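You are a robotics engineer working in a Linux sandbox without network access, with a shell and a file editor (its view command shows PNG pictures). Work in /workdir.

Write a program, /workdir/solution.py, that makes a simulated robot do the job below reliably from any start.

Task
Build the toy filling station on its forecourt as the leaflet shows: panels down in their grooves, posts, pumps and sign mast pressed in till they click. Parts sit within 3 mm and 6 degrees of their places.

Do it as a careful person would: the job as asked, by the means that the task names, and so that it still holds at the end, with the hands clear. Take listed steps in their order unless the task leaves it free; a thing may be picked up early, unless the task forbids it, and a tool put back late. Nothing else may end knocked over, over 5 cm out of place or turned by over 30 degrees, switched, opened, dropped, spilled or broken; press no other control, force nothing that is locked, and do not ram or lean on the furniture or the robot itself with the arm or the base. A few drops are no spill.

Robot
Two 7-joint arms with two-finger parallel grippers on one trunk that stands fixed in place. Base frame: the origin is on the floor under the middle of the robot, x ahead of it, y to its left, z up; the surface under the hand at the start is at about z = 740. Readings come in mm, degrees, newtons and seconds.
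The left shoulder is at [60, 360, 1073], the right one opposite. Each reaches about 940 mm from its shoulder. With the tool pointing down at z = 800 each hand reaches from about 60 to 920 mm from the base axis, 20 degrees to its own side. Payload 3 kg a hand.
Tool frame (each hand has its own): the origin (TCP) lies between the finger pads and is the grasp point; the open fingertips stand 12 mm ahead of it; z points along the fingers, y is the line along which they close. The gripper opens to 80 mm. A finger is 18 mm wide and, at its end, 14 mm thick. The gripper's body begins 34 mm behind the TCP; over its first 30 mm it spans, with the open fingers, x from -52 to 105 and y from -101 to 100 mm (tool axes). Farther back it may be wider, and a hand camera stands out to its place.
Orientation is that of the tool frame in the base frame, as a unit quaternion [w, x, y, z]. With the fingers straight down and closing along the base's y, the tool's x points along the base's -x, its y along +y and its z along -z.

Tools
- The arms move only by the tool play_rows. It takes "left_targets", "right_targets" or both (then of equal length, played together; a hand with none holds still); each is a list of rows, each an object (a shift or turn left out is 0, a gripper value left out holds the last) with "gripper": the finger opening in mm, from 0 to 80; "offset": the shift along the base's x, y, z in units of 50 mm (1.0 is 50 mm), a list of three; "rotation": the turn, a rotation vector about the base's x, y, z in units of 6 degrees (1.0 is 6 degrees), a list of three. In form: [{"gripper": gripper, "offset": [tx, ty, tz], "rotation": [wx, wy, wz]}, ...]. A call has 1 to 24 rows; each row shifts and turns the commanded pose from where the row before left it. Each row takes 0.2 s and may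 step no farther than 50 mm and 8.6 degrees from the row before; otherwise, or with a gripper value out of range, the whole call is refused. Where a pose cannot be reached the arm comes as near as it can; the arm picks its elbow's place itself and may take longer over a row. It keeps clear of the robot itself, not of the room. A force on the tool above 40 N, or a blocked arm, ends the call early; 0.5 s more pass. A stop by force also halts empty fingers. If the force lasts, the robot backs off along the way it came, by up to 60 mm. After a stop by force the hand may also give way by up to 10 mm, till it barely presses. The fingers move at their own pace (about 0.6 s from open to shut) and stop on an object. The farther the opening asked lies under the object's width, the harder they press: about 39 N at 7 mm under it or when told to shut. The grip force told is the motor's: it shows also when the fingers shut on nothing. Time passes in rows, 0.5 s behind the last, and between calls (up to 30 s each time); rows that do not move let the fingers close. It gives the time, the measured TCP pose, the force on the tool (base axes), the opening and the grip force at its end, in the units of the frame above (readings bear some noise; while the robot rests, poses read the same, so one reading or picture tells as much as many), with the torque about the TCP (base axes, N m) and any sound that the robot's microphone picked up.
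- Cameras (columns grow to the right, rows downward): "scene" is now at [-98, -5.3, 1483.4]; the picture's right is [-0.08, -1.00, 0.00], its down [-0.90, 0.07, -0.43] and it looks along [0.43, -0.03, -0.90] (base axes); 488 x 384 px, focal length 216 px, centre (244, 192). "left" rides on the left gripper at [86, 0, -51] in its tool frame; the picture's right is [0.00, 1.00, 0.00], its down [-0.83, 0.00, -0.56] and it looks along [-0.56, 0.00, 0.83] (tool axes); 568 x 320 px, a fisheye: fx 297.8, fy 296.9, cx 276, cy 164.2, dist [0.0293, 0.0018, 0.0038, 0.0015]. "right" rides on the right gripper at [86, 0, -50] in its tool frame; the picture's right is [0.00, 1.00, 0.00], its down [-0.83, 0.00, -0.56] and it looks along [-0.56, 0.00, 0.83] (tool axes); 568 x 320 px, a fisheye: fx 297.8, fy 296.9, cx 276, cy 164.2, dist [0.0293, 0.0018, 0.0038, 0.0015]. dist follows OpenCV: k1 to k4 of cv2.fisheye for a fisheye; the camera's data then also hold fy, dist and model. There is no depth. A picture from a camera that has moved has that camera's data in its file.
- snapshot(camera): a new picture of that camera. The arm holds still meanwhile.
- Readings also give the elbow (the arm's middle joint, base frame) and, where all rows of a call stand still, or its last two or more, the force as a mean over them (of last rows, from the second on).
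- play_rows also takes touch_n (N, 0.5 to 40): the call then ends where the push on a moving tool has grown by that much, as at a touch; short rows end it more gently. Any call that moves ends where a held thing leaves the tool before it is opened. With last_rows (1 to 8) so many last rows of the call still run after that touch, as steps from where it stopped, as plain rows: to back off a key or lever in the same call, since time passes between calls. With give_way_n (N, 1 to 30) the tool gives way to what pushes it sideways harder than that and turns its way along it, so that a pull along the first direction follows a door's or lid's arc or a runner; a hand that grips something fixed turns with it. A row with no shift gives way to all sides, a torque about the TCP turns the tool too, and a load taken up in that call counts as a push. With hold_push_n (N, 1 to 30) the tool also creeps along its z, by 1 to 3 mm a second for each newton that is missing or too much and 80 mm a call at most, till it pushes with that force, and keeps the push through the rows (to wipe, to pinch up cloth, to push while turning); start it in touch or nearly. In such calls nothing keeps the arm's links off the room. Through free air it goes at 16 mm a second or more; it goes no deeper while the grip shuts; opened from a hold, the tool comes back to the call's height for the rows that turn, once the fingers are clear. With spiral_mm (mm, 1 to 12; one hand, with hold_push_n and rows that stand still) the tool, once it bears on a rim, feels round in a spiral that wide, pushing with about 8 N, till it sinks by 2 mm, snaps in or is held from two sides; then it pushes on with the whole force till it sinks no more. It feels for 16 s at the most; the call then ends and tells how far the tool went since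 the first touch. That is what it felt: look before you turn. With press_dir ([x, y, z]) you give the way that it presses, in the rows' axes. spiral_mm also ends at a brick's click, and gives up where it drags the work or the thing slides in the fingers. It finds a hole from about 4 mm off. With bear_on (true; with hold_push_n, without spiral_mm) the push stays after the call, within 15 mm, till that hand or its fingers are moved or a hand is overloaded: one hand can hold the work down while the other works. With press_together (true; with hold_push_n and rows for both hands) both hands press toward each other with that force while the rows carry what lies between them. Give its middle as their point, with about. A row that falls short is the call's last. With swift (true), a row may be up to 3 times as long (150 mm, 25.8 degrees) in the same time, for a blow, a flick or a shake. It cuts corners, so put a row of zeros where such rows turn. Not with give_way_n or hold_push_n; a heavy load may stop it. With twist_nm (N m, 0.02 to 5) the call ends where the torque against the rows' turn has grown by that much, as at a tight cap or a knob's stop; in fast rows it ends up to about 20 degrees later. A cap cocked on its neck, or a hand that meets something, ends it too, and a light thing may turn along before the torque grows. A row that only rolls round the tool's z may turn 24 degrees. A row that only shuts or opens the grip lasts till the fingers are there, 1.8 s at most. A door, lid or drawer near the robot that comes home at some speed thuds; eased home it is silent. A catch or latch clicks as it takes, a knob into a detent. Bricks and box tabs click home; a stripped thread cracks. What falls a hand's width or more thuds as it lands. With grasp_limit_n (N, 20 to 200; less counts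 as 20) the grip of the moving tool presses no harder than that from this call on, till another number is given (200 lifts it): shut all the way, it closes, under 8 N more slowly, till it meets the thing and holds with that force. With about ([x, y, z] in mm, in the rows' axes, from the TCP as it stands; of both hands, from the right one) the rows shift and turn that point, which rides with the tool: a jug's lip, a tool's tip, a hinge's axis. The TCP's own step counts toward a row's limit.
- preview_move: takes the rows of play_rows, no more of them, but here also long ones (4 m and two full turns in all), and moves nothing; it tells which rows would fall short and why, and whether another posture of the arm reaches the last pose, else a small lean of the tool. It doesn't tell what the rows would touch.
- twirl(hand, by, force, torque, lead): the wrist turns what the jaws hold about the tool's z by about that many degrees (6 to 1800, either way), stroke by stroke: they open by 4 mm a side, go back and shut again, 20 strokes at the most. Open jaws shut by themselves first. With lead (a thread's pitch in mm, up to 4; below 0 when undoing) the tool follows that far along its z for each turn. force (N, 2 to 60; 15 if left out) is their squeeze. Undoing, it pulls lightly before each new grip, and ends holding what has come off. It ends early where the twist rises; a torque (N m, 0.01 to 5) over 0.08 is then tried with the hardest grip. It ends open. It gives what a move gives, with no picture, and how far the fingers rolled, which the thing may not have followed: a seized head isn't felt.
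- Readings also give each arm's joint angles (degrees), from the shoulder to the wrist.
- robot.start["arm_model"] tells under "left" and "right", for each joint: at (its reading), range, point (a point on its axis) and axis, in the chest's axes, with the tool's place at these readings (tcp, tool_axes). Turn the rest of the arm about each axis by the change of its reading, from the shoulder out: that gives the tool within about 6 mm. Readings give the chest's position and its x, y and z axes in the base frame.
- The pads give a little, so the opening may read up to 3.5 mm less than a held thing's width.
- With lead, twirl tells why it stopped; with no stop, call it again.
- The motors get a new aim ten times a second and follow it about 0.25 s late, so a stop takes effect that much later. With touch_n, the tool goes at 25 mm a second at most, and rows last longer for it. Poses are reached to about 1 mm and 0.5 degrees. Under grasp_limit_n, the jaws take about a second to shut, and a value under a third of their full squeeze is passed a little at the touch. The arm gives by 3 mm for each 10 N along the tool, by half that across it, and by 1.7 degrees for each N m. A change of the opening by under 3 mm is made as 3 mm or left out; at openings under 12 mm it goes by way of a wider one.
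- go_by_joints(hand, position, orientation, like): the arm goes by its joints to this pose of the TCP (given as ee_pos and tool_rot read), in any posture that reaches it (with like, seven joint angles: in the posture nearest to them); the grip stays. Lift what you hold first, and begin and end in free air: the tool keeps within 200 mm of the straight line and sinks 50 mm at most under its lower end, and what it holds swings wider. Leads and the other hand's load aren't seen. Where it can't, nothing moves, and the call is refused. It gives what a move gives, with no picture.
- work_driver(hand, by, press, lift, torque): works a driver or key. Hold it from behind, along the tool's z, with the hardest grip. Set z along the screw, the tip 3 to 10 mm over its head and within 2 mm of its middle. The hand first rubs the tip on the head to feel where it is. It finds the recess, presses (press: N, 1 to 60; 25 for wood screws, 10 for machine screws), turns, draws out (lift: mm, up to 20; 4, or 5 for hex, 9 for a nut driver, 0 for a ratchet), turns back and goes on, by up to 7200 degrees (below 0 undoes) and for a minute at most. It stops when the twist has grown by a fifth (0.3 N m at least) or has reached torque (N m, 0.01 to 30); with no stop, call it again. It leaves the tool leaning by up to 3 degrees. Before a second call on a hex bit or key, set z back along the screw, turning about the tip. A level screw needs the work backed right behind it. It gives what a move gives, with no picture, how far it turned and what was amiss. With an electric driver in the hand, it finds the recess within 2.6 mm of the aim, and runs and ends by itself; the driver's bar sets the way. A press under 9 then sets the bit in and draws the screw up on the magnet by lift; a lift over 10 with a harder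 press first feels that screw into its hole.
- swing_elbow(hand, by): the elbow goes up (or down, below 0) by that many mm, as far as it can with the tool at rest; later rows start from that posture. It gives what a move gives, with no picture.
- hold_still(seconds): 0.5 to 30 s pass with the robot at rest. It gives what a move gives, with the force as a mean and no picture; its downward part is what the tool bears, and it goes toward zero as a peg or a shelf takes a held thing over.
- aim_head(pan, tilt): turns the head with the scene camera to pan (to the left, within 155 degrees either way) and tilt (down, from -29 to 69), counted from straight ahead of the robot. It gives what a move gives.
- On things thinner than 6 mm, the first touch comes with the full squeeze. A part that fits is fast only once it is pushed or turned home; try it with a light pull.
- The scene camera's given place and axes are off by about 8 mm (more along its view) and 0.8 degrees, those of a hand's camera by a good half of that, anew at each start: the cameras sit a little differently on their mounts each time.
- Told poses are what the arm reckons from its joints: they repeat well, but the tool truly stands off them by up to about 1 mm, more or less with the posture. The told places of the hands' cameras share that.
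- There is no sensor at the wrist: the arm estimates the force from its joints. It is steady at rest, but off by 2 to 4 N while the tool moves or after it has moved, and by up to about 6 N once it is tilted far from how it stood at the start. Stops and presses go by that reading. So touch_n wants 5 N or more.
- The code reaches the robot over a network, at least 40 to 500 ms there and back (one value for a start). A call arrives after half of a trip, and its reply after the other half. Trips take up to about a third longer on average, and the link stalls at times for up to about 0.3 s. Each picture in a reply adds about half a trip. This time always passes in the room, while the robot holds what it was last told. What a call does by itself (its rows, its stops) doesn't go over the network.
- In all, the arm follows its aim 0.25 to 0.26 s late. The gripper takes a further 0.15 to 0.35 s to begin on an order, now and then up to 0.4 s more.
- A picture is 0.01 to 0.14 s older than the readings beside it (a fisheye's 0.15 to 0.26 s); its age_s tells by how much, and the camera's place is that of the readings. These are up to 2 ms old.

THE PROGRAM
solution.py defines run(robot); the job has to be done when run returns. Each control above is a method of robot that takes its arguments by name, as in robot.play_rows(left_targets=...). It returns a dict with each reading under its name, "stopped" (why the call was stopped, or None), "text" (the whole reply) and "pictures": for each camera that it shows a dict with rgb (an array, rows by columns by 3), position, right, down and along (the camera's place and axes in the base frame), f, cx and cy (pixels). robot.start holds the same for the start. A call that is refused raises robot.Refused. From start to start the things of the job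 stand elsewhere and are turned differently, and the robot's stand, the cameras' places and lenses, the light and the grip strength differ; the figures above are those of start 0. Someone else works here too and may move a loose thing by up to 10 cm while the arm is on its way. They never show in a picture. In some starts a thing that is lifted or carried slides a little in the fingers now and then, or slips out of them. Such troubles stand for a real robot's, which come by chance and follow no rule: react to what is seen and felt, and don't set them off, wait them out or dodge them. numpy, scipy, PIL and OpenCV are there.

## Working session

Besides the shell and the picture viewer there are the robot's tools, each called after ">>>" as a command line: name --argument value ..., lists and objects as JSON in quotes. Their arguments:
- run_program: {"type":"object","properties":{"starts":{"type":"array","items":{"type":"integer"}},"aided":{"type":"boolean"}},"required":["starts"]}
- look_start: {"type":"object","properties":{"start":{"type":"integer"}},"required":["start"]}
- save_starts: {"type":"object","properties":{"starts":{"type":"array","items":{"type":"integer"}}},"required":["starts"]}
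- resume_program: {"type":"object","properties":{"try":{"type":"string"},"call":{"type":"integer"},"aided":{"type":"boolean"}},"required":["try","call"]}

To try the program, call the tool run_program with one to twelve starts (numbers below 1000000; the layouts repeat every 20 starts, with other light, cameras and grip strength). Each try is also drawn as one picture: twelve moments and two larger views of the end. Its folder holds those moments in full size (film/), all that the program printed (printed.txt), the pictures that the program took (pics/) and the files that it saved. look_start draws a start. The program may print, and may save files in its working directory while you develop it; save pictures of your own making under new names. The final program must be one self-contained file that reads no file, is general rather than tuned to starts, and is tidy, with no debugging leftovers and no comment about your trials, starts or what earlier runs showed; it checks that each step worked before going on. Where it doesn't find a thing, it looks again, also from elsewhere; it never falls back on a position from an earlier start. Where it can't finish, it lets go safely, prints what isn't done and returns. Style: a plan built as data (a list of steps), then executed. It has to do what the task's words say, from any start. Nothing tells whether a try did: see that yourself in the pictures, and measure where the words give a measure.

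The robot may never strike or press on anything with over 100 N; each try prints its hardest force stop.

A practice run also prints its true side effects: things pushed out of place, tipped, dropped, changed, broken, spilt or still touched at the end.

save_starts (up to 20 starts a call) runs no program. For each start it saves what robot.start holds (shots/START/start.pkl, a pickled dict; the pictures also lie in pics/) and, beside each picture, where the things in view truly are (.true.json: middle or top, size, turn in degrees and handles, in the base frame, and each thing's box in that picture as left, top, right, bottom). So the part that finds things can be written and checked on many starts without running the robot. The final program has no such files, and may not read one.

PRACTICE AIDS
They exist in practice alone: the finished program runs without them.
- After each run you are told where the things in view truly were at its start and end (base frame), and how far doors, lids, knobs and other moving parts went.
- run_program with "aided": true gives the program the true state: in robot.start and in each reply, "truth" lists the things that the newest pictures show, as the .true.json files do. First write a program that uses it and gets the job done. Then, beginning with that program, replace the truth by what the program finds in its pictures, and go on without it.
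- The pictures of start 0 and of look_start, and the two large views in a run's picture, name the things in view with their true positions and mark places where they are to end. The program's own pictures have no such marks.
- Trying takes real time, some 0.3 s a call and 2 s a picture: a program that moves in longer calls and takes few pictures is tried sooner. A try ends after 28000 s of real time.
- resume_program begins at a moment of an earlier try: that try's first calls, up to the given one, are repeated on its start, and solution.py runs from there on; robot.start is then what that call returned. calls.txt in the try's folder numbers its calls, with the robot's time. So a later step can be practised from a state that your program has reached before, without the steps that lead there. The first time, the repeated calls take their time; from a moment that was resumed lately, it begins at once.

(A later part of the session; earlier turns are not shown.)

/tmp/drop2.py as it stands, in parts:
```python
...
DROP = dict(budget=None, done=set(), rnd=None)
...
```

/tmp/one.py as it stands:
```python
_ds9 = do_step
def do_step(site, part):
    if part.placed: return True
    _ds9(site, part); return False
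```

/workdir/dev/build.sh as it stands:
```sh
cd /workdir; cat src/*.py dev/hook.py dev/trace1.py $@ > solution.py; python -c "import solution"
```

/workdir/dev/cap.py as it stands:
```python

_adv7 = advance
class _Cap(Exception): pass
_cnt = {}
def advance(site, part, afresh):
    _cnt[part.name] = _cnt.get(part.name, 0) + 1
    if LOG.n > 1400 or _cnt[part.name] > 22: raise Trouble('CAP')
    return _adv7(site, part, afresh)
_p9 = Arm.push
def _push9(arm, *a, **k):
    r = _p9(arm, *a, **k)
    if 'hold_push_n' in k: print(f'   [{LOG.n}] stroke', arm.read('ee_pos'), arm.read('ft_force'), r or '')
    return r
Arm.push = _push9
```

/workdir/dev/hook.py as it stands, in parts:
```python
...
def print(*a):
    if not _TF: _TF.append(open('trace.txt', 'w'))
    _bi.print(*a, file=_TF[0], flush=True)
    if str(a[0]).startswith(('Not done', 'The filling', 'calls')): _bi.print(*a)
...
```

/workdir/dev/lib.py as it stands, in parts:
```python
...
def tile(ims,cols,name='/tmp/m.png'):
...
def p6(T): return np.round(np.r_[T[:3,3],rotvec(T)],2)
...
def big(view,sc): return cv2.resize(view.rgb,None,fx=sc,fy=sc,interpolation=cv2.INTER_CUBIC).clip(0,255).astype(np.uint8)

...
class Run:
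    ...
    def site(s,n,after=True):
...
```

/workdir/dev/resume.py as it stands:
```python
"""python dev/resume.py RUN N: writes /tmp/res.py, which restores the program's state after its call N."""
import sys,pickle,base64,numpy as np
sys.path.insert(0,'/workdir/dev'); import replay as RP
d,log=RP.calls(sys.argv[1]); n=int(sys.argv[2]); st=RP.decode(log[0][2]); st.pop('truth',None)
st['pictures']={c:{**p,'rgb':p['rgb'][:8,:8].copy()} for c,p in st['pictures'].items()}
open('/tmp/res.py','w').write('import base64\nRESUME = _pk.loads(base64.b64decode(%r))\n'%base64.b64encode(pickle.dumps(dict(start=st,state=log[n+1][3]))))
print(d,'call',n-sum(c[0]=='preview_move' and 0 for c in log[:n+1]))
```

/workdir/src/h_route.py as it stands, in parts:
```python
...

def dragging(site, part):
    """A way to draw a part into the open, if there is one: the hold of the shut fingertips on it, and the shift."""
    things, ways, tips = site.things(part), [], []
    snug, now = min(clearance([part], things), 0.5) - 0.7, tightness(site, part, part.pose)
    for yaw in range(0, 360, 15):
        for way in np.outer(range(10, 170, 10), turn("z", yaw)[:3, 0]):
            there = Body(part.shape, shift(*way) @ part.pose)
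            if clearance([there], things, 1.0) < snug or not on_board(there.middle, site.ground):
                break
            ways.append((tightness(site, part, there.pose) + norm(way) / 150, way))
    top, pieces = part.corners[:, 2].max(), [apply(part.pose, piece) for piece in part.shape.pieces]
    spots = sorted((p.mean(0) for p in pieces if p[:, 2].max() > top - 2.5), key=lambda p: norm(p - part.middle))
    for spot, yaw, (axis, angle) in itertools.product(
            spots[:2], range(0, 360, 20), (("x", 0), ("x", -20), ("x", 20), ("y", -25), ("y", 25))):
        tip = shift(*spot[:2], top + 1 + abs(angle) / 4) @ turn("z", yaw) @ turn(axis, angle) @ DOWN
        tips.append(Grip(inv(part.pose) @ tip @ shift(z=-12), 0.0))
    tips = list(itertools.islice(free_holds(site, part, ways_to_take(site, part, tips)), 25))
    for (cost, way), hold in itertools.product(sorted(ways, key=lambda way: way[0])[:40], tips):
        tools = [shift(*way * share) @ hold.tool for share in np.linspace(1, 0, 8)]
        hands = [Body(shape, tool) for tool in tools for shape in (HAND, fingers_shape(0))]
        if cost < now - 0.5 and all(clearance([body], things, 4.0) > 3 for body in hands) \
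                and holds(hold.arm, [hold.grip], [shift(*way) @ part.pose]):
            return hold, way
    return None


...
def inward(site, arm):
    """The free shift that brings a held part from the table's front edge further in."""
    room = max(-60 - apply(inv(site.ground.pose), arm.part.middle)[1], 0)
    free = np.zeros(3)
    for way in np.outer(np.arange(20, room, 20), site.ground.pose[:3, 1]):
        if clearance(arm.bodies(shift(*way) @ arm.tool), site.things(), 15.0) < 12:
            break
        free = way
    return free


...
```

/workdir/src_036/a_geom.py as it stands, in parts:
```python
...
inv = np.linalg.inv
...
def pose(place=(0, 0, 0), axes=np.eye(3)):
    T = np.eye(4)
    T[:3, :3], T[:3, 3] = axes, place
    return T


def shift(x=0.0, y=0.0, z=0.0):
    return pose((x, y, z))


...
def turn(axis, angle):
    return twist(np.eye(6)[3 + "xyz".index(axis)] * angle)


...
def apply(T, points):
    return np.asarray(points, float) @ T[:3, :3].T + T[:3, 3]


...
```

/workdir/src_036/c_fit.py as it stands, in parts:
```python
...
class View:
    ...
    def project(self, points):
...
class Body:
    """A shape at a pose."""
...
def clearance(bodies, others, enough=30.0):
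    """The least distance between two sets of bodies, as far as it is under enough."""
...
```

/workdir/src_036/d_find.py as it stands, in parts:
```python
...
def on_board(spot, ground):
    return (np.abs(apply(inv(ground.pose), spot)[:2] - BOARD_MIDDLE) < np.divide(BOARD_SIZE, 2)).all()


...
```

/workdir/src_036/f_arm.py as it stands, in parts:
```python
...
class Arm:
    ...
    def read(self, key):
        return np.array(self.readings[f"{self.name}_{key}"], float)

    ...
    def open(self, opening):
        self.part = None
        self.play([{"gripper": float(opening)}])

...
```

```bash
cd /workdir && python dev/resume.py 041_start612 567 && sh dev/build.sh /tmp/res.py /tmp/one.py dev/cap.py; sed -n 565,569p runs/041_start612/calls.txt
```

```text
/workdir/runs/041_start612 call 567
565 1065.7 s play_rows
566 1065.8 s snapshot
567 1066.1 s snapshot
568 1070.3 s play_rows
569 1071.5 s play_rows
```

>>> resume_program --try "041_start612" --call 567 --aided true

```text
start 612: the program ran to its end; ended at 1367 s after 167 calls; force stops 0; side effects: none; picture: runs/042_start612/film.png
truly, at the start (base frame, mm): red door panel middle [600.0, 250.0, 782.0], turned -90.0 degrees; blue window panel middle [600.0, 350.0, 782.0], turned -90.0 degrees; yellow wall panel middle [685.0, 250.0, 782.0], turned -90.0 degrees; red shop roof middle [585.0, -355.0, 762.0], turned 91.0 degrees; black toy ramp middle [438.0, 0.0, 758.0], turned -120.0 degrees; grooved post middle [510.0, 225.0, 792.0], turned -90.0 degrees; grooved post middle [510.0, 280.0, 792.0], turned -90.0 degrees; grooved post middle [510.0, 335.0, 792.0], turned -90.0 degrees; grooved post middle [510.0, 390.0, 792.0], turned -90.0 degrees; red toy fuel pump middle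 [458.0, -192.0, 758.0], turned -34.0 degrees; green toy fuel pump middle [436.0, -130.0, 758.0], turned 110.0 degrees; yellow sign mast middle [517.0, -175.0, 755.0], turned 66.0 degrees; toy forecourt middle [605.0, 34.0, 755.0], turned -90.0 degrees; filling station kit board middle [590.0, 20.0, 752.0], turned -90.0 degrees
truly, at the end (base frame, mm): red door panel middle [600.0, 250.0, 782.0], turned -90.0 degrees; blue window panel middle [645.0, 142.0, 796.0], turned 0.0 degrees; yellow wall panel middle [681.0, 107.0, 796.0], turned -90.0 degrees; red shop roof middle [585.0, -355.0, 762.0], turned 91.0 degrees; black toy ramp middle [406.0, 5.0, 755.0], turned -122.0 degrees; grooved post middle [681.0, 143.0, 796.0], turned -90.0 degrees; grooved post middle [681.0, 71.0, 796.0], turned 0.0 degrees; grooved post middle [609.0, 143.0, 796.0], turned 180.0 degrees; grooved post middle [609.0, 71.0, 796.0], turned -90.0 degrees; red toy fuel pump middle [458.0, -192.0, 758.0], turned -34.0 degrees; green toy fuel pump middle [436.0, -130.0, 758.0], turned 110.0 degrees; yellow sign mast middle [517.0, -175.0, 755.0], turned 66.0 degrees
Not done: red door, roof, sign mast, red pump, green pump, ramp
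calls 167 cpu 21 wall 226
```

```bash
cd /workdir && cut -c1-170 runs/042_start612/trace.txt | grep -v "push h\|vantage\|heard=snap\|refit_lying.*v=1" | head -60
```

```text
== blue window 1066.1
   [66] refit_lying blue window 0.69 v=2 n=7 [478.  32. 761.] err 1 tilt 70/70 d=218
   [66] NO ROUTE
   [66] drag l w0.0 at[-26. -25.  43.] lean0 yaw-100 c0.1+0.0 [-45.    77.94   0.  ] [478.  32. 761.]
   [72] play_rows stopped=stopped in row 15 (left hand): the force on the tool changed by as much as was asked; the commanded pose now lies on the row's line, as far alon
   [73] stroke [500.6  39.8 774.5] [ 0.9 -4.2  3.3] 
   [74] stroke [495.7  48.9 773.6] [ 1.2 -2.8  4.7] 
   [75] stroke [491.9  57.3 773.2] [ 1.7 -3.6  4.9] 
   [76] stroke [486.8  65.3 772.7] [ 1.  -3.8  4.5] 
   [77] stroke [481.5  74.3 764.5] [ 0.1 -1.6  0.2] 
   [78] LOST blue window placed=False
   [83] follow_board [604.96  40.59 761.6    0.15   0.   -89.98]
   [89] refit_lying blue window 0.90 v=2 n=7 [461.  66. 750.] err 1 tilt 90/90 d=272
   [89] route 1.5s l w62.8 at[  0. -11.  18.] lean0 yaw-94 c1.1+2.3 -> r w4.0 at[ 0.  0. 60.] lean10 yaw180 c1.8+0.0 meet [ 585. -130.  924.]
   [94] LOST ramp placed=False
   [101] route 0.5s  -> r w4.0 at[ 0.  0. 60.] lean10 yaw180 c1.8+0.0 meet [ 585. -130.  924.]
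   [108] held 0.93/99 moved [-0.55  0.35  0.05  0.    0.01 -0.  ] gap 61.6
   [126] held 0.94/96 0.84/167 moved [-0.83  0.66 -0.59  0.2  -0.05  0.19] gap 3.5
   [139] play_rows stopped=stopped in row 4 (right hand): the force on the tool changed by as much as was asked; the commanded pose now lies on the row's line, as far alo
   [143] held 0.93/95 0.83/164 moved [ 0.21  0.1   0.09  0.   -0.14  0.04] gap 3.5
   [156] sits [-0.24 -0.42  0.12 -0.    0.23 -0.03]
   [165] refit_lying ramp 0.64 v=2 n=7 [406.   4. 757.] err 2 tilt 11/11 d=265
Not done: red door, roof, sign mast, red pump, green pump, ramp
calls 167 cpu 21 wall 226
```

```bash
cd /workdir && python - <<'E'
p='src/h_route.py'; s=open(p).read()
s=s.replace('''    for yaw in range(0, 360, 15):
        for way in np.outer(range(10, 170, 10), turn("z", yaw)[:3, 0]):
            there = Body(part.shape, shift(*way) @ part.pose)
            if clearance([there], things, 1.0) < snug or not on_board(there.middle, site.ground):
                break
''','''    front = min(depth(site, part), -120) - 1
    for yaw in range(0, 360, 15):
        for way in np.outer(range(10, 170, 10), turn("z", yaw)[:3, 0]):
            there = Body(part.shape, shift(*way) @ part.pose)
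            if depth(site, there) < front or not on_board(there.middle, site.ground) \\
                    or clearance([there], things, 1.0) < snug:
                break
''')
s=s.replace('''def dragging(site, part):''','''def depth(site, body):
    """How far a body lies behind the forecourt's middle; below 0 toward the table's front edge."""
    return apply(inv(site.ground.pose), body.middle)[1]


def dragging(site, part):''')
s=s.replace('''    room = max(-60 - apply(inv(site.ground.pose), arm.part.middle)[1], 0)
    free = np.zeros(3)
    for way in np.outer(np.arange(20, room, 20), site.ground.pose[:3, 1]):''','''    free = np.zeros(3)
    for way in np.outer(np.arange(20, -60 - depth(site, arm.part), 20), site.ground.pose[:3, 1]):''')
open(p,'w').write(s)
E
cp -r src src_043; sh dev/build.sh dev/drop.py dev/cap.py; cat src/*.py | awk 'length>120'
```

```text
(no output)
```

>>> run_program --starts '[620,634,636,637,639,621,622,628,630,631,635,638]' --aided true

```text
start 620: the program ran to its end; ended at 1072 s after 666 calls; force stops 0; side effects: none; picture: runs/043_start620/film.png
truly, at the start (base frame, mm): red door panel middle [450.0, 200.0, 782.0], turned -90.0 degrees; blue window panel middle [450.0, 300.0, 782.0], turned -90.0 degrees; yellow wall panel middle [535.0, 200.0, 782.0], turned -90.0 degrees; red shop roof middle [485.0, -409.0, 762.0], turned 171.0 degrees; black toy ramp middle [304.0, 8.0, 758.0], turned -175.0 degrees; grooved post middle [360.0, 175.0, 792.0], turned -90.0 degrees; grooved post middle [360.0, 230.0, 792.0], turned -90.0 degrees; grooved post middle [360.0, 285.0, 792.0], turned -90.0 degrees; grooved post middle [360.0, 340.0, 792.0], turned -90.0 degrees; red toy fuel pump middle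 [533.0, -190.0, 762.0], turned -87.0 degrees; green toy fuel pump middle [333.0, -182.0, 758.0], turned 80.0 degrees; yellow sign mast middle [489.0, -195.0, 755.0], turned -158.0 degrees; toy forecourt middle [455.0, -16.0, 755.0], turned -90.0 degrees; filling station kit board middle [440.0, -30.0, 752.0], turned -90.0 degrees; filling station leaflet middle [757.0, -16.0, 873.0], turned -98.0 degrees
truly, at the end (base frame, mm): red door panel middle [460.0, 56.0, 796.0], turned -90.0 degrees; blue window panel middle [496.0, 92.0, 796.0], turned 0.0 degrees; yellow wall panel middle [532.0, 56.0, 796.0], turned -90.0 degrees; red shop roof middle [495.0, 55.0, 846.0], turned 90.0 degrees; black toy ramp middle [414.0, -153.0, 758.0], turned -89.0 degrees; grooved post middle [531.0, 92.0, 796.0], turned -90.0 degrees; grooved post middle [532.0, 20.0, 796.0], turned -90.0 degrees; grooved post middle [459.0, 92.0, 796.0], turned -90.0 degrees; grooved post middle [460.0, 20.0, 796.0], turned 180.0 degrees; red toy fuel pump middle [478.0, -40.0, 784.0], turned -90.0 degrees; green toy fuel pump middle [478.0, -96.0, 784.0], turned -90.0 degrees; yellow sign mast middle [528.0, -96.0, 805.0], turned -90.0 degrees; blue plug middle [487.0, 662.0, 746.0], turned -90.0 degrees; red t-shirt middle [733.0, 452.0, 772.0], its own corners (two of the hem, then the upper outer ends) [[654.0, 447.0, 741.0], [726.0, 456.0, 741.0], [782.0, 353.0, 741.0], [678.0, 528.0, 741.0]], the middle of its top edge [816.0, 430.0, 745.0], 20% lying open; blue lead middle [370.0, 685.0, 742.0]; blue plug middle [487.0, 708.0, 746.0], turned -90.0 degrees
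The filling station is built.
calls 666 cpu 144 wall 1327

start 634: the program ran to its end; ended at 1115 s after 631 calls; force stops 0; side effects: none; picture: runs/043_start634/film.png
truly, at the start (base frame, mm): red door panel middle [550.0, 250.0, 782.0], turned -90.0 degrees; blue window panel middle [550.0, 350.0, 782.0], turned -90.0 degrees; yellow wall panel middle [635.0, 250.0, 782.0], turned -90.0 degrees; red shop roof middle [658.0, -372.0, 762.0], turned 125.0 degrees; black toy ramp middle [663.0, -155.0, 758.0], turned -7.0 degrees; grooved post middle [460.0, 225.0, 792.0], turned -90.0 degrees; grooved post middle [460.0, 280.0, 792.0], turned -90.0 degrees; grooved post middle [460.0, 335.0, 792.0], turned -90.0 degrees; grooved post middle [460.0, 390.0, 792.0], turned -90.0 degrees; red toy fuel pump middle [399.0, -106.0, 758.0], turned 100.0 degrees; green toy fuel pump middle [493.0, -164.0, 758.0], turned -151.0 degrees; yellow sign mast middle [575.0, -149.0, 755.0], turned -151.0 degrees; toy forecourt middle [555.0, 34.0, 755.0], turned -90.0 degrees; filling station kit board middle [540.0, 20.0, 752.0], turned -90.0 degrees; filling station leaflet middle [858.0, 53.0, 873.0], turned -98.0 degrees; red t-shirt middle [833.0, 502.0, 772.0], its own corners (two of the hem, then the upper outer ends) [[754.0, 497.0, 741.0], [826.0, 506.0, 741.0], [882.0, 403.0, 741.0], [778.0, 578.0, 741.0]], the middle of its top edge [916.0, 480.0, 745.0], 20% lying open
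truly, at the end (base frame, mm): red door panel middle [560.0, 106.0, 796.0], turned -90.0 degrees; blue window panel middle [595.0, 142.0, 797.0], turned 0.0 degrees; yellow wall panel middle [631.0, 106.0, 796.0], turned -90.0 degrees; red shop roof middle [595.0, 105.0, 846.0], turned 90.0 degrees; black toy ramp middle [514.0, -103.0, 758.0], turned -90.0 degrees; grooved post middle [631.0, 142.0, 796.0], turned -90.0 degrees; grooved post middle [631.0, 70.0, 796.0], turned -90.0 degrees; grooved post middle [559.0, 142.0, 796.0], turned -90.0 degrees; grooved post middle [559.0, 70.0, 796.0], turned -90.0 degrees; red toy fuel pump middle [577.0, 10.0, 784.0], turned -90.0 degrees; green toy fuel pump middle [577.0, -46.0, 784.0], turned -90.0 degrees; yellow sign mast middle [627.0, -46.0, 805.0], turned -90.0 degrees; blue lead middle [470.0, 735.0, 742.0]; blue plug middle [587.0, 712.0, 746.0], turned -90.0 degrees
The filling station is built.
calls 631 cpu 108 wall 1280

start 636: the program ran to its end; ended at 998 s after 607 calls; force stops 0; side effects: none; picture: runs/043_start636/film.png
truly, at the start (base frame, mm): red door panel middle [600.0, 200.0, 782.0], turned -90.0 degrees; blue window panel middle [600.0, 300.0, 782.0], turned -90.0 degrees; yellow wall panel middle [685.0, 200.0, 782.0], turned -90.0 degrees; red shop roof middle [617.0, -416.0, 762.0], turned -165.0 degrees; black toy ramp middle [426.0, -36.0, 758.0], turned 169.0 degrees; grooved post middle [510.0, 175.0, 792.0], turned -90.0 degrees; grooved post middle [510.0, 230.0, 792.0], turned -90.0 degrees; grooved post middle [510.0, 285.0, 792.0], turned -90.0 degrees; grooved post middle [510.0, 340.0, 792.0], turned -90.0 degrees; red toy fuel pump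 middle [502.0, -184.0, 758.0], turned 124.0 degrees; green toy fuel pump middle [640.0, -203.0, 758.0], turned 136.0 degrees; yellow sign mast middle [593.0, -329.0, 755.0], turned 128.0 degrees; toy forecourt middle [605.0, -16.0, 755.0], turned -90.0 degrees; filling station kit board middle [590.0, -30.0, 752.0], turned -90.0 degrees
truly, at the end (base frame, mm): red door panel middle [609.0, 55.0, 796.0], turned -90.0 degrees; blue window panel middle [646.0, 92.0, 796.0], turned 180.0 degrees; yellow wall panel middle [682.0, 55.0, 796.0], turned -91.0 degrees; red shop roof middle [645.0, 56.0, 846.0], turned -90.0 degrees; black toy ramp middle [563.0, -153.0, 758.0], turned -90.0 degrees; grooved post middle [682.0, 92.0, 796.0], turned -90.0 degrees; grooved post middle [682.0, 20.0, 796.0], turned -90.0 degrees; grooved post middle [610.0, 92.0, 796.0], turned -90.0 degrees; grooved post middle [610.0, 20.0, 796.0], turned -90.0 degrees; red toy fuel pump middle [628.0, -40.0, 784.0], turned 90.0 degrees; green toy fuel pump middle [628.0, -96.0, 784.0], turned -90.0 degrees; yellow sign mast middle [678.0, -96.0, 805.0], turned -90.0 degrees; blue lead middle [520.0, 685.0, 742.0]
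The filling station is built.
calls 607 cpu 114 wall 1218

start 637: the program ran to its end; ended at 1441 s after 818 calls; force stops 0; side effects: none; picture: runs/043_start637/film.png
truly, at the start (base frame, mm): red door panel middle [450.0, 300.0, 782.0], turned -90.0 degrees; blue window panel middle [450.0, 400.0, 782.0], turned -90.0 degrees; yellow wall panel middle [535.0, 300.0, 782.0], turned -90.0 degrees; red shop roof middle [468.0, -299.0, 762.0], turned 99.0 degrees; black toy ramp middle [278.0, 94.0, 758.0], turned -26.0 degrees; grooved post middle [360.0, 275.0, 792.0], turned -90.0 degrees; grooved post middle [360.0, 330.0, 792.0], turned -90.0 degrees; grooved post middle [360.0, 385.0, 792.0], turned -90.0 degrees; grooved post middle [360.0, 440.0, 792.0], turned -90.0 degrees; red toy fuel pump middle [292.0, 0.0, 758.0], turned 119.0 degrees; green toy fuel pump middle [537.0, -111.0, 758.0], turned 143.0 degrees; yellow sign mast middle [475.0, -59.0, 755.0], turned 71.0 degrees; filling station leaflet middle [765.0, 112.0, 873.0], turned -100.0 degrees; toy forecourt middle [455.0, 84.0, 755.0], turned -90.0 degrees; filling station kit board middle [440.0, 70.0, 752.0], turned -90.0 degrees
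truly, at the end (base frame, mm): red door panel middle [459.0, 155.0, 796.0], turned -90.0 degrees; blue window panel middle [495.0, 192.0, 796.0], turned 180.0 degrees; yellow wall panel middle [531.0, 156.0, 796.0], turned -90.0 degrees; red shop roof middle [495.0, 155.0, 846.0], turned 90.0 degrees; black toy ramp middle [413.0, -53.0, 758.0], turned -90.0 degrees; grooved post middle [531.0, 192.0, 796.0], turned -90.0 degrees; grooved post middle [531.0, 120.0, 796.0], turned -90.0 degrees; grooved post middle [459.0, 192.0, 796.0], turned 180.0 degrees; grooved post middle [459.0, 120.0, 796.0], turned -90.0 degrees; red toy fuel pump middle [477.0, 60.0, 784.0], turned -90.0 degrees; green toy fuel pump middle [477.0, 4.0, 784.0], turned -90.0 degrees; yellow sign mast middle [527.0, 4.0, 805.0], turned 90.0 degrees; blue plug middle [487.0, 762.0, 746.0], turned -90.0 degrees; red t-shirt middle [733.0, 551.0, 772.0], its own corners (two of the hem, then the upper outer ends) [[654.0, 546.0, 741.0], [726.0, 556.0, 741.0], [782.0, 453.0, 741.0], [678.0, 628.0, 741.0]], the middle of its top edge [816.0, 529.0, 745.0], 20% lying open; blue lead middle [371.0, 785.0, 742.0]; blue plug middle [487.0, 808.0, 746.0], turned -90.0 degrees
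The filling station is built.
calls 818 cpu 256 wall 1702

start 639: the program ran to its end; ended at 1423 s after 749 calls; force stops 0; side effects: none; picture: runs/043_start639/film.png
truly, at the start (base frame, mm): red door panel middle [550.0, 250.0, 782.0], turned -90.0 degrees; blue window panel middle [550.0, 350.0, 782.0], turned -90.0 degrees; yellow wall panel middle [635.0, 250.0, 782.0], turned -90.0 degrees; red shop roof middle [550.0, -387.0, 762.0], turned -148.0 degrees; black toy ramp middle [380.0, -102.0, 758.0], turned -27.0 degrees; grooved post middle [460.0, 225.0, 792.0], turned -90.0 degrees; grooved post middle [460.0, 280.0, 792.0], turned -90.0 degrees; grooved post middle [460.0, 335.0, 792.0], turned -90.0 degrees; grooved post middle [460.0, 390.0, 792.0], turned -90.0 degrees; red toy fuel pump middle [420.0, -187.0, 758.0], turned 133.0 degrees; green toy fuel pump middle [508.0, -117.0, 758.0], turned -80.0 degrees; yellow sign mast middle [374.0, -269.0, 755.0], turned 136.0 degrees; filling station leaflet middle [833.0, -28.0, 873.0], turned -92.0 degrees; toy forecourt middle [555.0, 34.0, 755.0], turned -90.0 degrees; filling station kit board middle [540.0, 20.0, 752.0], turned -90.0 degrees
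truly, at the end (base frame, mm): red door panel middle [560.0, 106.0, 796.0], turned -90.0 degrees; blue window panel middle [595.0, 142.0, 796.0], turned 0.0 degrees; yellow wall panel middle [632.0, 106.0, 796.0], turned -90.0 degrees; red shop roof middle [595.0, 106.0, 846.0], turned -90.0 degrees; black toy ramp middle [514.0, -103.0, 758.0], turned -90.0 degrees; grooved post middle [631.0, 142.0, 796.0], turned -90.0 degrees; grooved post middle [631.0, 70.0, 795.0], turned -90.0 degrees; grooved post middle [559.0, 142.0, 795.0], turned -92.0 degrees; grooved post middle [559.0, 70.0, 796.0], turned -90.0 degrees; red toy fuel pump middle [577.0, 10.0, 784.0], turned 90.0 degrees; green toy fuel pump middle [577.0, -46.0, 784.0], turned -90.0 degrees; yellow sign mast middle [627.0, -46.0, 805.0], turned -90.0 degrees; blue lead middle [470.0, 735.0, 742.0]; blue plug middle [587.0, 712.0, 746.0], turned -90.0 degrees
The filling station is built.
calls 749 cpu 178 wall 1571

start 621: the program ran to its end; ended at 1077 s after 612 calls; force stops 0; side effects: none; picture: runs/043_start621/film.png
truly, at the start (base frame, mm): red door panel middle [700.0, 250.0, 782.0], turned -90.0 degrees; blue window panel middle [700.0, 350.0, 782.0], turned -90.0 degrees; yellow wall panel middle [785.0, 250.0, 782.0], turned -90.0 degrees; red shop roof middle [591.0, -345.0, 762.0], turned 72.0 degrees; black toy ramp middle [704.0, -189.0, 758.0], turned -172.0 degrees; grooved post middle [610.0, 225.0, 792.0], turned -90.0 degrees; grooved post middle [610.0, 280.0, 792.0], turned -90.0 degrees; grooved post middle [610.0, 335.0, 792.0], turned -90.0 degrees; grooved post middle [610.0, 390.0, 792.0], turned -90.0 degrees; red toy fuel pump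 middle [665.0, -253.0, 758.0], turned -180.0 degrees; green toy fuel pump middle [784.0, -137.0, 758.0], turned -97.0 degrees; yellow sign mast middle [668.0, -110.0, 755.0], turned 91.0 degrees; toy forecourt middle [705.0, 34.0, 755.0], turned -90.0 degrees; filling station kit board middle [690.0, 20.0, 752.0], turned -90.0 degrees
truly, at the end (base frame, mm): red door panel middle [709.0, 106.0, 796.0], turned -90.0 degrees; blue window panel middle [745.0, 142.0, 796.0], turned -180.0 degrees; yellow wall panel middle [781.0, 105.0, 796.0], turned -90.0 degrees; red shop roof middle [745.0, 105.0, 846.0], turned 90.0 degrees; black toy ramp middle [663.0, -103.0, 758.0], turned -90.0 degrees; grooved post middle [781.0, 69.0, 796.0], turned -90.0 degrees; grooved post middle [709.0, 142.0, 796.0], turned -90.0 degrees; grooved post middle [709.0, 70.0, 796.0], turned -90.0 degrees; red toy fuel pump middle [727.0, 10.0, 784.0], turned -90.0 degrees; green toy fuel pump middle [727.0, -46.0, 784.0], turned -90.0 degrees; yellow sign mast middle [777.0, -47.0, 805.0], turned 90.0 degrees
The filling station is built.
calls 612 cpu 106 wall 1267

start 622: the program ran to its end; ended at 1280 s after 783 calls; force stops 0; side effects: none; picture: runs/043_start622/film.png
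truly, at the start (base frame, mm): red door panel middle [600.0, 250.0, 782.0], turned -90.0 degrees; blue window panel middle [600.0, 350.0, 782.0], turned -90.0 degrees; yellow wall panel middle [685.0, 250.0, 782.0], turned -90.0 degrees; red shop roof middle [704.0, -347.0, 762.0], turned -56.0 degrees; black toy ramp middle [426.0, -217.0, 758.0], turned 99.0 degrees; grooved post middle [510.0, 225.0, 792.0], turned -90.0 degrees; grooved post middle [510.0, 280.0, 792.0], turned -90.0 degrees; grooved post middle [510.0, 335.0, 792.0], turned -90.0 degrees; grooved post middle [510.0, 390.0, 792.0], turned -90.0 degrees; red toy fuel pump middle [549.0, -252.0, 758.0], turned -44.0 degrees; green toy fuel pump middle [549.0, -152.0, 758.0], turned -178.0 degrees; yellow sign mast middle [658.0, -242.0, 755.0], turned -175.0 degrees; toy forecourt middle [605.0, 34.0, 755.0], turned -90.0 degrees; filling station kit board middle [590.0, 20.0, 752.0], turned -90.0 degrees; filling station leaflet middle [902.0, 71.0, 873.0], turned -95.0 degrees; red t-shirt middle [883.0, 502.0, 772.0], its own corners (two of the hem, then the upper outer ends) [[804.0, 497.0, 741.0], [876.0, 506.0, 741.0], [932.0, 403.0, 741.0], [828.0, 578.0, 741.0]], the middle of its top edge [966.0, 480.0, 745.0], 20% lying open
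truly, at the end (base frame, mm): red door panel middle [609.0, 107.0, 796.0], turned -90.0 degrees; blue window panel middle [645.0, 143.0, 796.0], turned -180.0 degrees; yellow wall panel middle [681.0, 107.0, 796.0], turned -90.0 degrees; red shop roof middle [644.0, 106.0, 846.0], turned -90.0 degrees; black toy ramp middle [563.0, -102.0, 758.0], turned -90.0 degrees; grooved post middle [681.0, 142.0, 796.0], turned -90.0 degrees; grooved post middle [681.0, 70.0, 796.0], turned -90.0 degrees; grooved post middle [609.0, 143.0, 796.0], turned -90.0 degrees; grooved post middle [609.0, 71.0, 796.0], turned 0.0 degrees; red toy fuel pump middle [627.0, 11.0, 784.0], turned -90.0 degrees; green toy fuel pump middle [627.0, -45.0, 784.0], turned 90.0 degrees; yellow sign mast middle [677.0, -46.0, 805.0], turned -90.0 degrees; blue lead middle [520.0, 735.0, 742.0]
The filling station is built.
calls 783 cpu 202 wall 1473

start 628: the program ran to its end; ended at 1252 s after 770 calls; force stops 0; side effects: none; picture: runs/043_start628/film.png
truly, at the start (base frame, mm): red door panel middle [600.0, 250.0, 782.0], turned -90.0 degrees; blue window panel middle [600.0, 350.0, 782.0], turned -90.0 degrees; yellow wall panel middle [685.0, 250.0, 782.0], turned -90.0 degrees; red shop roof middle [440.0, -286.0, 762.0], turned 178.0 degrees; black toy ramp middle [563.0, -172.0, 758.0], turned -144.0 degrees; grooved post middle [510.0, 225.0, 792.0], turned -90.0 degrees; grooved post middle [510.0, 280.0, 792.0], turned -90.0 degrees; grooved post middle [510.0, 335.0, 792.0], turned -90.0 degrees; grooved post middle [510.0, 390.0, 792.0], turned -90.0 degrees; red toy fuel pump middle [421.0, 83.0, 758.0], turned 48.0 degrees; green toy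 fuel pump middle [489.0, -161.0, 758.0], turned -99.0 degrees; yellow sign mast middle [483.0, -59.0, 755.0], turned -27.0 degrees; filling station kit board middle [590.0, 20.0, 752.0], turned -90.0 degrees; toy forecourt middle [605.0, 34.0, 755.0], turned -90.0 degrees; filling station leaflet middle [885.0, 79.0, 873.0], turned -87.0 degrees
truly, at the end (base frame, mm): red door panel middle [609.0, 106.0, 796.0], turned -90.0 degrees; blue window panel middle [646.0, 142.0, 796.0], turned 0.0 degrees; yellow wall panel middle [681.0, 105.0, 797.0], turned -90.0 degrees; red shop roof middle [645.0, 106.0, 846.0], turned 90.0 degrees; black toy ramp middle [563.0, -104.0, 758.0], turned -91.0 degrees; grooved post middle [681.0, 142.0, 796.0], turned -90.0 degrees; grooved post middle [681.0, 70.0, 796.0], turned -90.0 degrees; grooved post middle [609.0, 142.0, 796.0], turned -90.0 degrees; grooved post middle [609.0, 70.0, 796.0], turned -90.0 degrees; red toy fuel pump middle [627.0, 10.0, 784.0], turned 90.0 degrees; green toy fuel pump middle [627.0, -46.0, 784.0], turned -90.0 degrees; yellow sign mast middle [677.0, -46.0, 805.0], turned 90.0 degrees; blue lead middle [521.0, 735.0, 742.0]
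The filling station is built.
calls 770 cpu 167 wall 1466

start 630: the program ran to its end; ended at 1060 s after 667 calls; force stops 0; side effects: none; picture: runs/043_start630/film.png
truly, at the start (base frame, mm): red door panel middle [600.0, 250.0, 782.0], turned -90.0 degrees; blue window panel middle [600.0, 350.0, 782.0], turned -90.0 degrees; yellow wall panel middle [685.0, 250.0, 782.0], turned -90.0 degrees; red shop roof middle [695.0, -398.0, 762.0], turned 155.0 degrees; black toy ramp middle [570.0, -204.0, 758.0], turned 24.0 degrees; grooved post middle [510.0, 225.0, 792.0], turned -90.0 degrees; grooved post middle [510.0, 280.0, 792.0], turned -90.0 degrees; grooved post middle [510.0, 335.0, 792.0], turned -90.0 degrees; grooved post middle [510.0, 390.0, 792.0], turned -90.0 degrees; red toy fuel pump middle [484.0, -136.0, 758.0], turned -96.0 degrees; green toy fuel pump middle [544.0, -136.0, 758.0], turned 131.0 degrees; yellow sign mast middle [717.0, -250.0, 755.0], turned -102.0 degrees; toy forecourt middle [605.0, 34.0, 755.0], turned -90.0 degrees; filling station kit board middle [590.0, 20.0, 752.0], turned -90.0 degrees; filling station leaflet middle [911.0, 47.0, 873.0], turned -85.0 degrees
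truly, at the end (base frame, mm): red door panel middle [609.0, 106.0, 796.0], turned -90.0 degrees; blue window panel middle [646.0, 142.0, 797.0], turned 0.0 degrees; yellow wall panel middle [682.0, 106.0, 796.0], turned -90.0 degrees; red shop roof middle [646.0, 106.0, 846.0], turned 90.0 degrees; black toy ramp middle [563.0, -103.0, 758.0], turned -90.0 degrees; grooved post middle [681.0, 142.0, 795.0], turned -90.0 degrees; grooved post middle [682.0, 70.0, 796.0], turned -90.0 degrees; grooved post middle [610.0, 142.0, 796.0], turned -90.0 degrees; grooved post middle [610.0, 70.0, 796.0], turned -90.0 degrees; red toy fuel pump middle [628.0, 10.0, 784.0], turned 90.0 degrees; green toy fuel pump middle [628.0, -46.0, 784.0], turned -90.0 degrees; yellow sign mast middle [678.0, -46.0, 805.0], turned -90.0 degrees; blue lead middle [521.0, 735.0, 742.0]; blue plug middle [637.0, 712.0, 746.0], turned -90.0 degrees
The filling station is built.
calls 667 cpu 140 wall 1302

start 631: the program ran to its end; ended at 1236 s after 743 calls; force stops 0; side effects: none; picture: runs/043_start631/film.png
truly, at the start (base frame, mm): red door panel middle [600.0, 200.0, 782.0], turned -90.0 degrees; blue window panel middle [600.0, 300.0, 782.0], turned -90.0 degrees; yellow wall panel middle [685.0, 200.0, 782.0], turned -90.0 degrees; red shop roof middle [552.0, -452.0, 762.0], turned -170.0 degrees; black toy ramp middle [633.0, -248.0, 758.0], turned 131.0 degrees; grooved post middle [510.0, 175.0, 792.0], turned -90.0 degrees; grooved post middle [510.0, 230.0, 792.0], turned -90.0 degrees; grooved post middle [510.0, 285.0, 792.0], turned -90.0 degrees; grooved post middle [510.0, 340.0, 792.0], turned -90.0 degrees; red toy fuel pump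 middle [437.0, -313.0, 758.0], turned 123.0 degrees; green toy fuel pump middle [452.0, -77.0, 758.0], turned 103.0 degrees; yellow sign mast middle [527.0, -275.0, 755.0], turned 130.0 degrees; toy forecourt middle [605.0, -16.0, 755.0], turned -90.0 degrees; filling station kit board middle [590.0, -30.0, 752.0], turned -90.0 degrees
truly, at the end (base frame, mm): red door panel middle [609.0, 56.0, 796.0], turned -90.0 degrees; blue window panel middle [645.0, 93.0, 796.0], turned -180.0 degrees; yellow wall panel middle [681.0, 56.0, 796.0], turned -90.0 degrees; red shop roof middle [646.0, 56.0, 846.0], turned -90.0 degrees; black toy ramp middle [563.0, -153.0, 758.0], turned -90.0 degrees; grooved post middle [681.0, 92.0, 796.0], turned -90.0 degrees; grooved post middle [681.0, 20.0, 796.0], turned -90.0 degrees; grooved post middle [609.0, 92.0, 796.0], turned -90.0 degrees; grooved post middle [609.0, 20.0, 796.0], turned -90.0 degrees; red toy fuel pump middle [627.0, -40.0, 784.0], turned -90.0 degrees; green toy fuel pump middle [627.0, -96.0, 784.0], turned -90.0 degrees; yellow sign mast middle [677.0, -96.0, 805.0], turned 90.0 degrees; blue lead middle [520.0, 685.0, 742.0]; blue plug middle [637.0, 662.0, 746.0], turned -90.0 degrees
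The filling station is built.
calls 743 cpu 156 wall 1489

start 635: the program ran to its end; ended at 1382 s after 793 calls; force stops 0; side effects: none; picture: runs/043_start635/film.png
truly, at the start (base frame, mm): red door panel middle [600.0, 250.0, 782.0], turned -90.0 degrees; blue window panel middle [600.0, 350.0, 782.0], turned -90.0 degrees; yellow wall panel middle [685.0, 250.0, 782.0], turned -90.0 degrees; red shop roof middle [652.0, -404.0, 762.0], turned 40.0 degrees; black toy ramp middle [464.0, -34.0, 758.0], turned 23.0 degrees; grooved post middle [510.0, 225.0, 792.0], turned -90.0 degrees; grooved post middle [510.0, 280.0, 792.0], turned -90.0 degrees; grooved post middle [510.0, 335.0, 792.0], turned -90.0 degrees; grooved post middle [510.0, 390.0, 792.0], turned -90.0 degrees; red toy fuel pump middle [433.0, -276.0, 758.0], turned -11.0 degrees; green toy fuel pump middle [575.0, -186.0, 758.0], turned -16.0 degrees; yellow sign mast middle [644.0, -165.0, 755.0], turned 142.0 degrees; toy forecourt middle [605.0, 34.0, 755.0], turned -90.0 degrees; filling station kit board middle [590.0, 20.0, 752.0], turned -90.0 degrees
truly, at the end (base frame, mm): red door panel middle [620.0, 105.0, 780.0], turned 90.0 degrees; blue window panel middle [645.0, 142.0, 797.0], turned -180.0 degrees; yellow wall panel middle [681.0, 105.0, 796.0], turned -90.0 degrees; red shop roof middle [645.0, 105.0, 846.0], turned 90.0 degrees; black toy ramp middle [563.0, -104.0, 758.0], turned -91.0 degrees; grooved post middle [681.0, 141.0, 796.0], turned -90.0 degrees; grooved post middle [681.0, 69.0, 796.0], turned -90.0 degrees; grooved post middle [609.0, 142.0, 796.0], turned -90.0 degrees; grooved post middle [609.0, 70.0, 796.0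], turned -90.0 degrees; red toy fuel pump middle [627.0, 10.0, 784.0], turned -90.0 degrees; green toy fuel pump middle [627.0, -46.0, 784.0], turned -90.0 degrees; yellow sign mast middle [677.0, -47.0, 805.0], turned -90.0 degrees; blue lead middle [521.0, 735.0, 742.0]; blue plug middle [637.0, 712.0, 746.0], turned -90.0 degrees
Not done: red door
calls 793 cpu 242 wall 1632

start 638: the program ran to its end; ended at 1275 s after 591 calls; force stops 0; side effects: none; picture: runs/043_start638/film.png
truly, at the start (base frame, mm): red door panel middle [450.0, 300.0, 782.0], turned -90.0 degrees; blue window panel middle [450.0, 400.0, 782.0], turned -90.0 degrees; yellow wall panel middle [535.0, 300.0, 782.0], turned -90.0 degrees; red shop roof middle [460.0, -331.0, 762.0], turned 120.0 degrees; black toy ramp middle [431.0, -88.0, 758.0], turned 71.0 degrees; grooved post middle [360.0, 275.0, 792.0], turned -90.0 degrees; grooved post middle [360.0, 330.0, 792.0], turned -90.0 degrees; grooved post middle [360.0, 385.0, 792.0], turned -90.0 degrees; grooved post middle [360.0, 440.0, 792.0], turned -90.0 degrees; red toy fuel pump middle [352.0, -120.0, 758.0], turned -105.0 degrees; green toy fuel pump middle [284.0, -175.0, 758.0], turned 38.0 degrees; yellow sign mast middle [566.0, -191.0, 755.0], turned -94.0 degrees; toy forecourt middle [455.0, 84.0, 755.0], turned -90.0 degrees; filling station kit board middle [440.0, 70.0, 752.0], turned -90.0 degrees; filling station leaflet middle [770.0, 65.0, 873.0], turned -100.0 degrees; red t-shirt middle [733.0, 552.0, 772.0], its own corners (two of the hem, then the upper outer ends) [[654.0, 547.0, 741.0], [726.0, 556.0, 741.0], [782.0, 453.0, 741.0], [678.0, 628.0, 741.0]], the middle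 of its top edge [816.0, 530.0, 745.0], 20% lying open
truly, at the end (base frame, mm): red door panel middle [460.0, 156.0, 796.0], turned -90.0 degrees; blue window panel middle [496.0, 192.0, 797.0], turned 180.0 degrees; yellow wall panel middle [532.0, 156.0, 796.0], turned -90.0 degrees; red shop roof middle [496.0, 156.0, 846.0], turned 90.0 degrees; black toy ramp middle [414.0, -53.0, 758.0], turned -90.0 degrees; grooved post middle [531.0, 192.0, 796.0], turned -91.0 degrees; grooved post middle [531.0, 120.0, 796.0], turned -90.0 degrees; grooved post middle [459.0, 192.0, 796.0], turned -90.0 degrees; grooved post middle [459.0, 120.0, 795.0], turned -90.0 degrees; red toy fuel pump middle [477.0, 60.0, 784.0], turned 90.0 degrees; green toy fuel pump middle [477.0, 4.0, 784.0], turned -90.0 degrees; yellow sign mast middle [527.0, 4.0, 805.0], turned -90.0 degrees; blue plug middle [487.0, 762.0, 746.0], turned -90.0 degrees; red t-shirt middle [733.0, 552.0, 772.0], its own corners (two of the hem, then the upper outer ends) [[654.0, 547.0, 741.0], [726.0, 556.0, 741.0], [782.0, 453.0, 741.0], [678.0, 628.0, 741.0]], the middle of its top edge [816.0, 530.0, 745.0], 20% lying open; blue lead middle [370.0, 785.0, 742.0]; blue plug middle [487.0, 808.0, 746.0], turned -90.0 degrees
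The filling station is built.
calls 591 cpu 136 wall 1432
```

```bash
cd /workdir; cat runs/043_*/trace.txt | grep -c "FORCED DROP"; grep -h "^[a-z0-9 ]*: " runs/043_*/trace.txt | grep -v slipped | sort | uniq -c; grep -c "] drag" runs/043_*/trace.txt | grep -v ":0"; awk '/^== red door/{on++} /^== roof/{on=9} on==1' runs/043_start635/trace.txt | grep -v "push h\|vantage\|heard=snap\|refit_lying.*v=1" | cut -c1-170 | head -50
```

```text
41
      6 red door: no way was found to move it
== red door 504.0
   [323] route 0.5s l w4.0 at[ 0.  0. 60.] lean0 yaw-90 c0.1+0.0 -> l w4.0 at[ 0.  0. 60.] lean0 yaw-90 c0.0+0.5 
   [335] FORCED DROP red door
   [338] LOST red door placed=False
red door: it slipped out of the fingers
   [343] follow_board [605.27  39.58 761.65   0.     0.12 -90.02]
   [351] refit_lying red door 0.77 v=2 n=8 [621. 106. 778.] err 2 tilt 90/90 d=258
   [351] NO ROUTE
red door: no way was found to move it
   [351] LOST red door placed=False
   [356] follow_board [605.27  39.58 761.65   0.     0.12 -90.02]
   [364] refit_lying red door 0.87 v=2 n=8 [620. 105. 779.] err 2 tilt 90/90 d=256
   [364] NO ROUTE
red door: no way was found to move it
   [364] LOST red door placed=False
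   [369] follow_board [605.27  39.58 761.65   0.     0.12 -90.02]
   [377] refit_lying red door 0.85 v=2 n=8 [620. 105. 779.] err 1 tilt 90/90 d=258
red door: no way was found to move it
   [377] LOST red door placed=False
   [382] follow_board [605.27  39.58 761.65   0.     0.12 -90.02]
   [390] refit_lying red door 0.83 v=2 n=8 [620. 106. 779.] err 1 tilt 90/90 d=257
   [390] NO ROUTE
red door: no way was found to move it
   [390] LOST red door placed=False
   [395] follow_board [605.27  39.58 761.65   0.     0.12 -90.02]
   [403] refit_lying red door 0.87 v=2 n=8 [620. 105. 779.] err 2 tilt 90/90 d=258
red door: no way was found to move it
   [403] LOST red door placed=False
   [408] follow_board [605.27  39.58 761.65   0.     0.12 -90.02]
   [416] refit_lying red door 0.87 v=2 n=8 [620. 105. 779.] err 2 tilt 90/90 d=258
   [416] NO ROUTE
red door: no way was found to move it
   [416] LOST red door placed=False
   [421] follow_board [605.27  39.58 761.65   0.     0.12 -90.02]
   [429] refit_lying red door 0.84 v=2 n=8 [621. 105. 778.] err 2 tilt 90/90 d=257
STEP FAILED red door
```

```bash
cd /workdir && cat > /tmp/v.py <<'E'
exec(open('/workdir/dev/lib.py').read())
R=Run('043_start635')
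ims=[]
for n in [n for n in R.snaps if 343<n<=364 and n not in (356,)][:4]:
    site,arm,view=R.site(n); c=view.project(np.array([630,105,790.])); im=big(view,3); x,y=(c*3).astype(int)
    ims.append(np.ascontiguousarray(im[max(y-230,0):y+230,max(x-270,0):x+270][::-1,::-1]))
tile(ims,2)
site,_,_=R.site(364); print(p6(inv(site.court.pose)@site.parts[6].pose) if site.parts[6].pose is not None else p6(inv(site.court.pose)@site.parts[6].last))
E
python /tmp/v.py
```

```text
(928, 1088, 3)
[ -65.69   50.84   17.18   30.54  109.21 -109.61]
```

View /tmp/m.png

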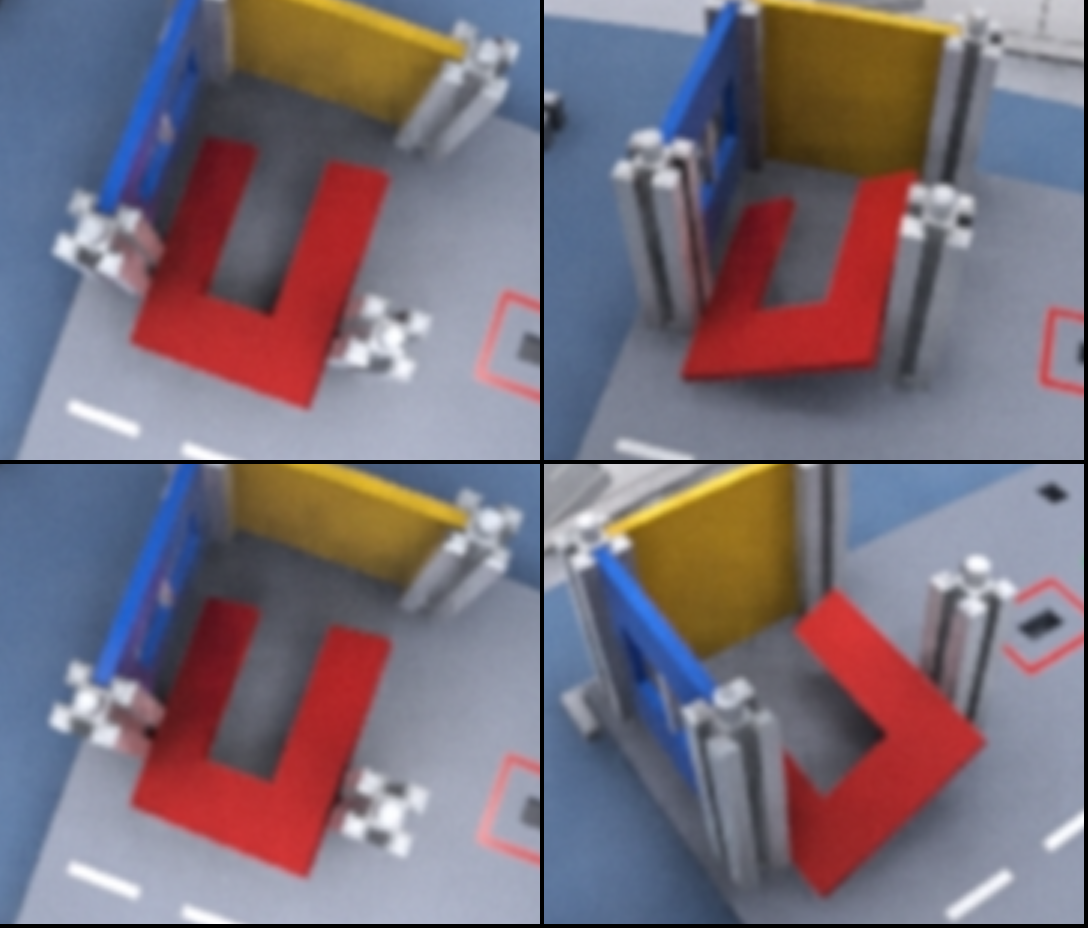

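```bash
cd /workdir && cat src/*.py > solution.py && cp solution.py final_044.py && awk 'length>120' solution.py; python -c "import solution" && md5sum solution.py; python -m pyflakes solution.py 2>&1 | head
```

```text
06c54b4719370b4672047ed447308c5d  solution.py
python3.13: No module named pyflakes
```

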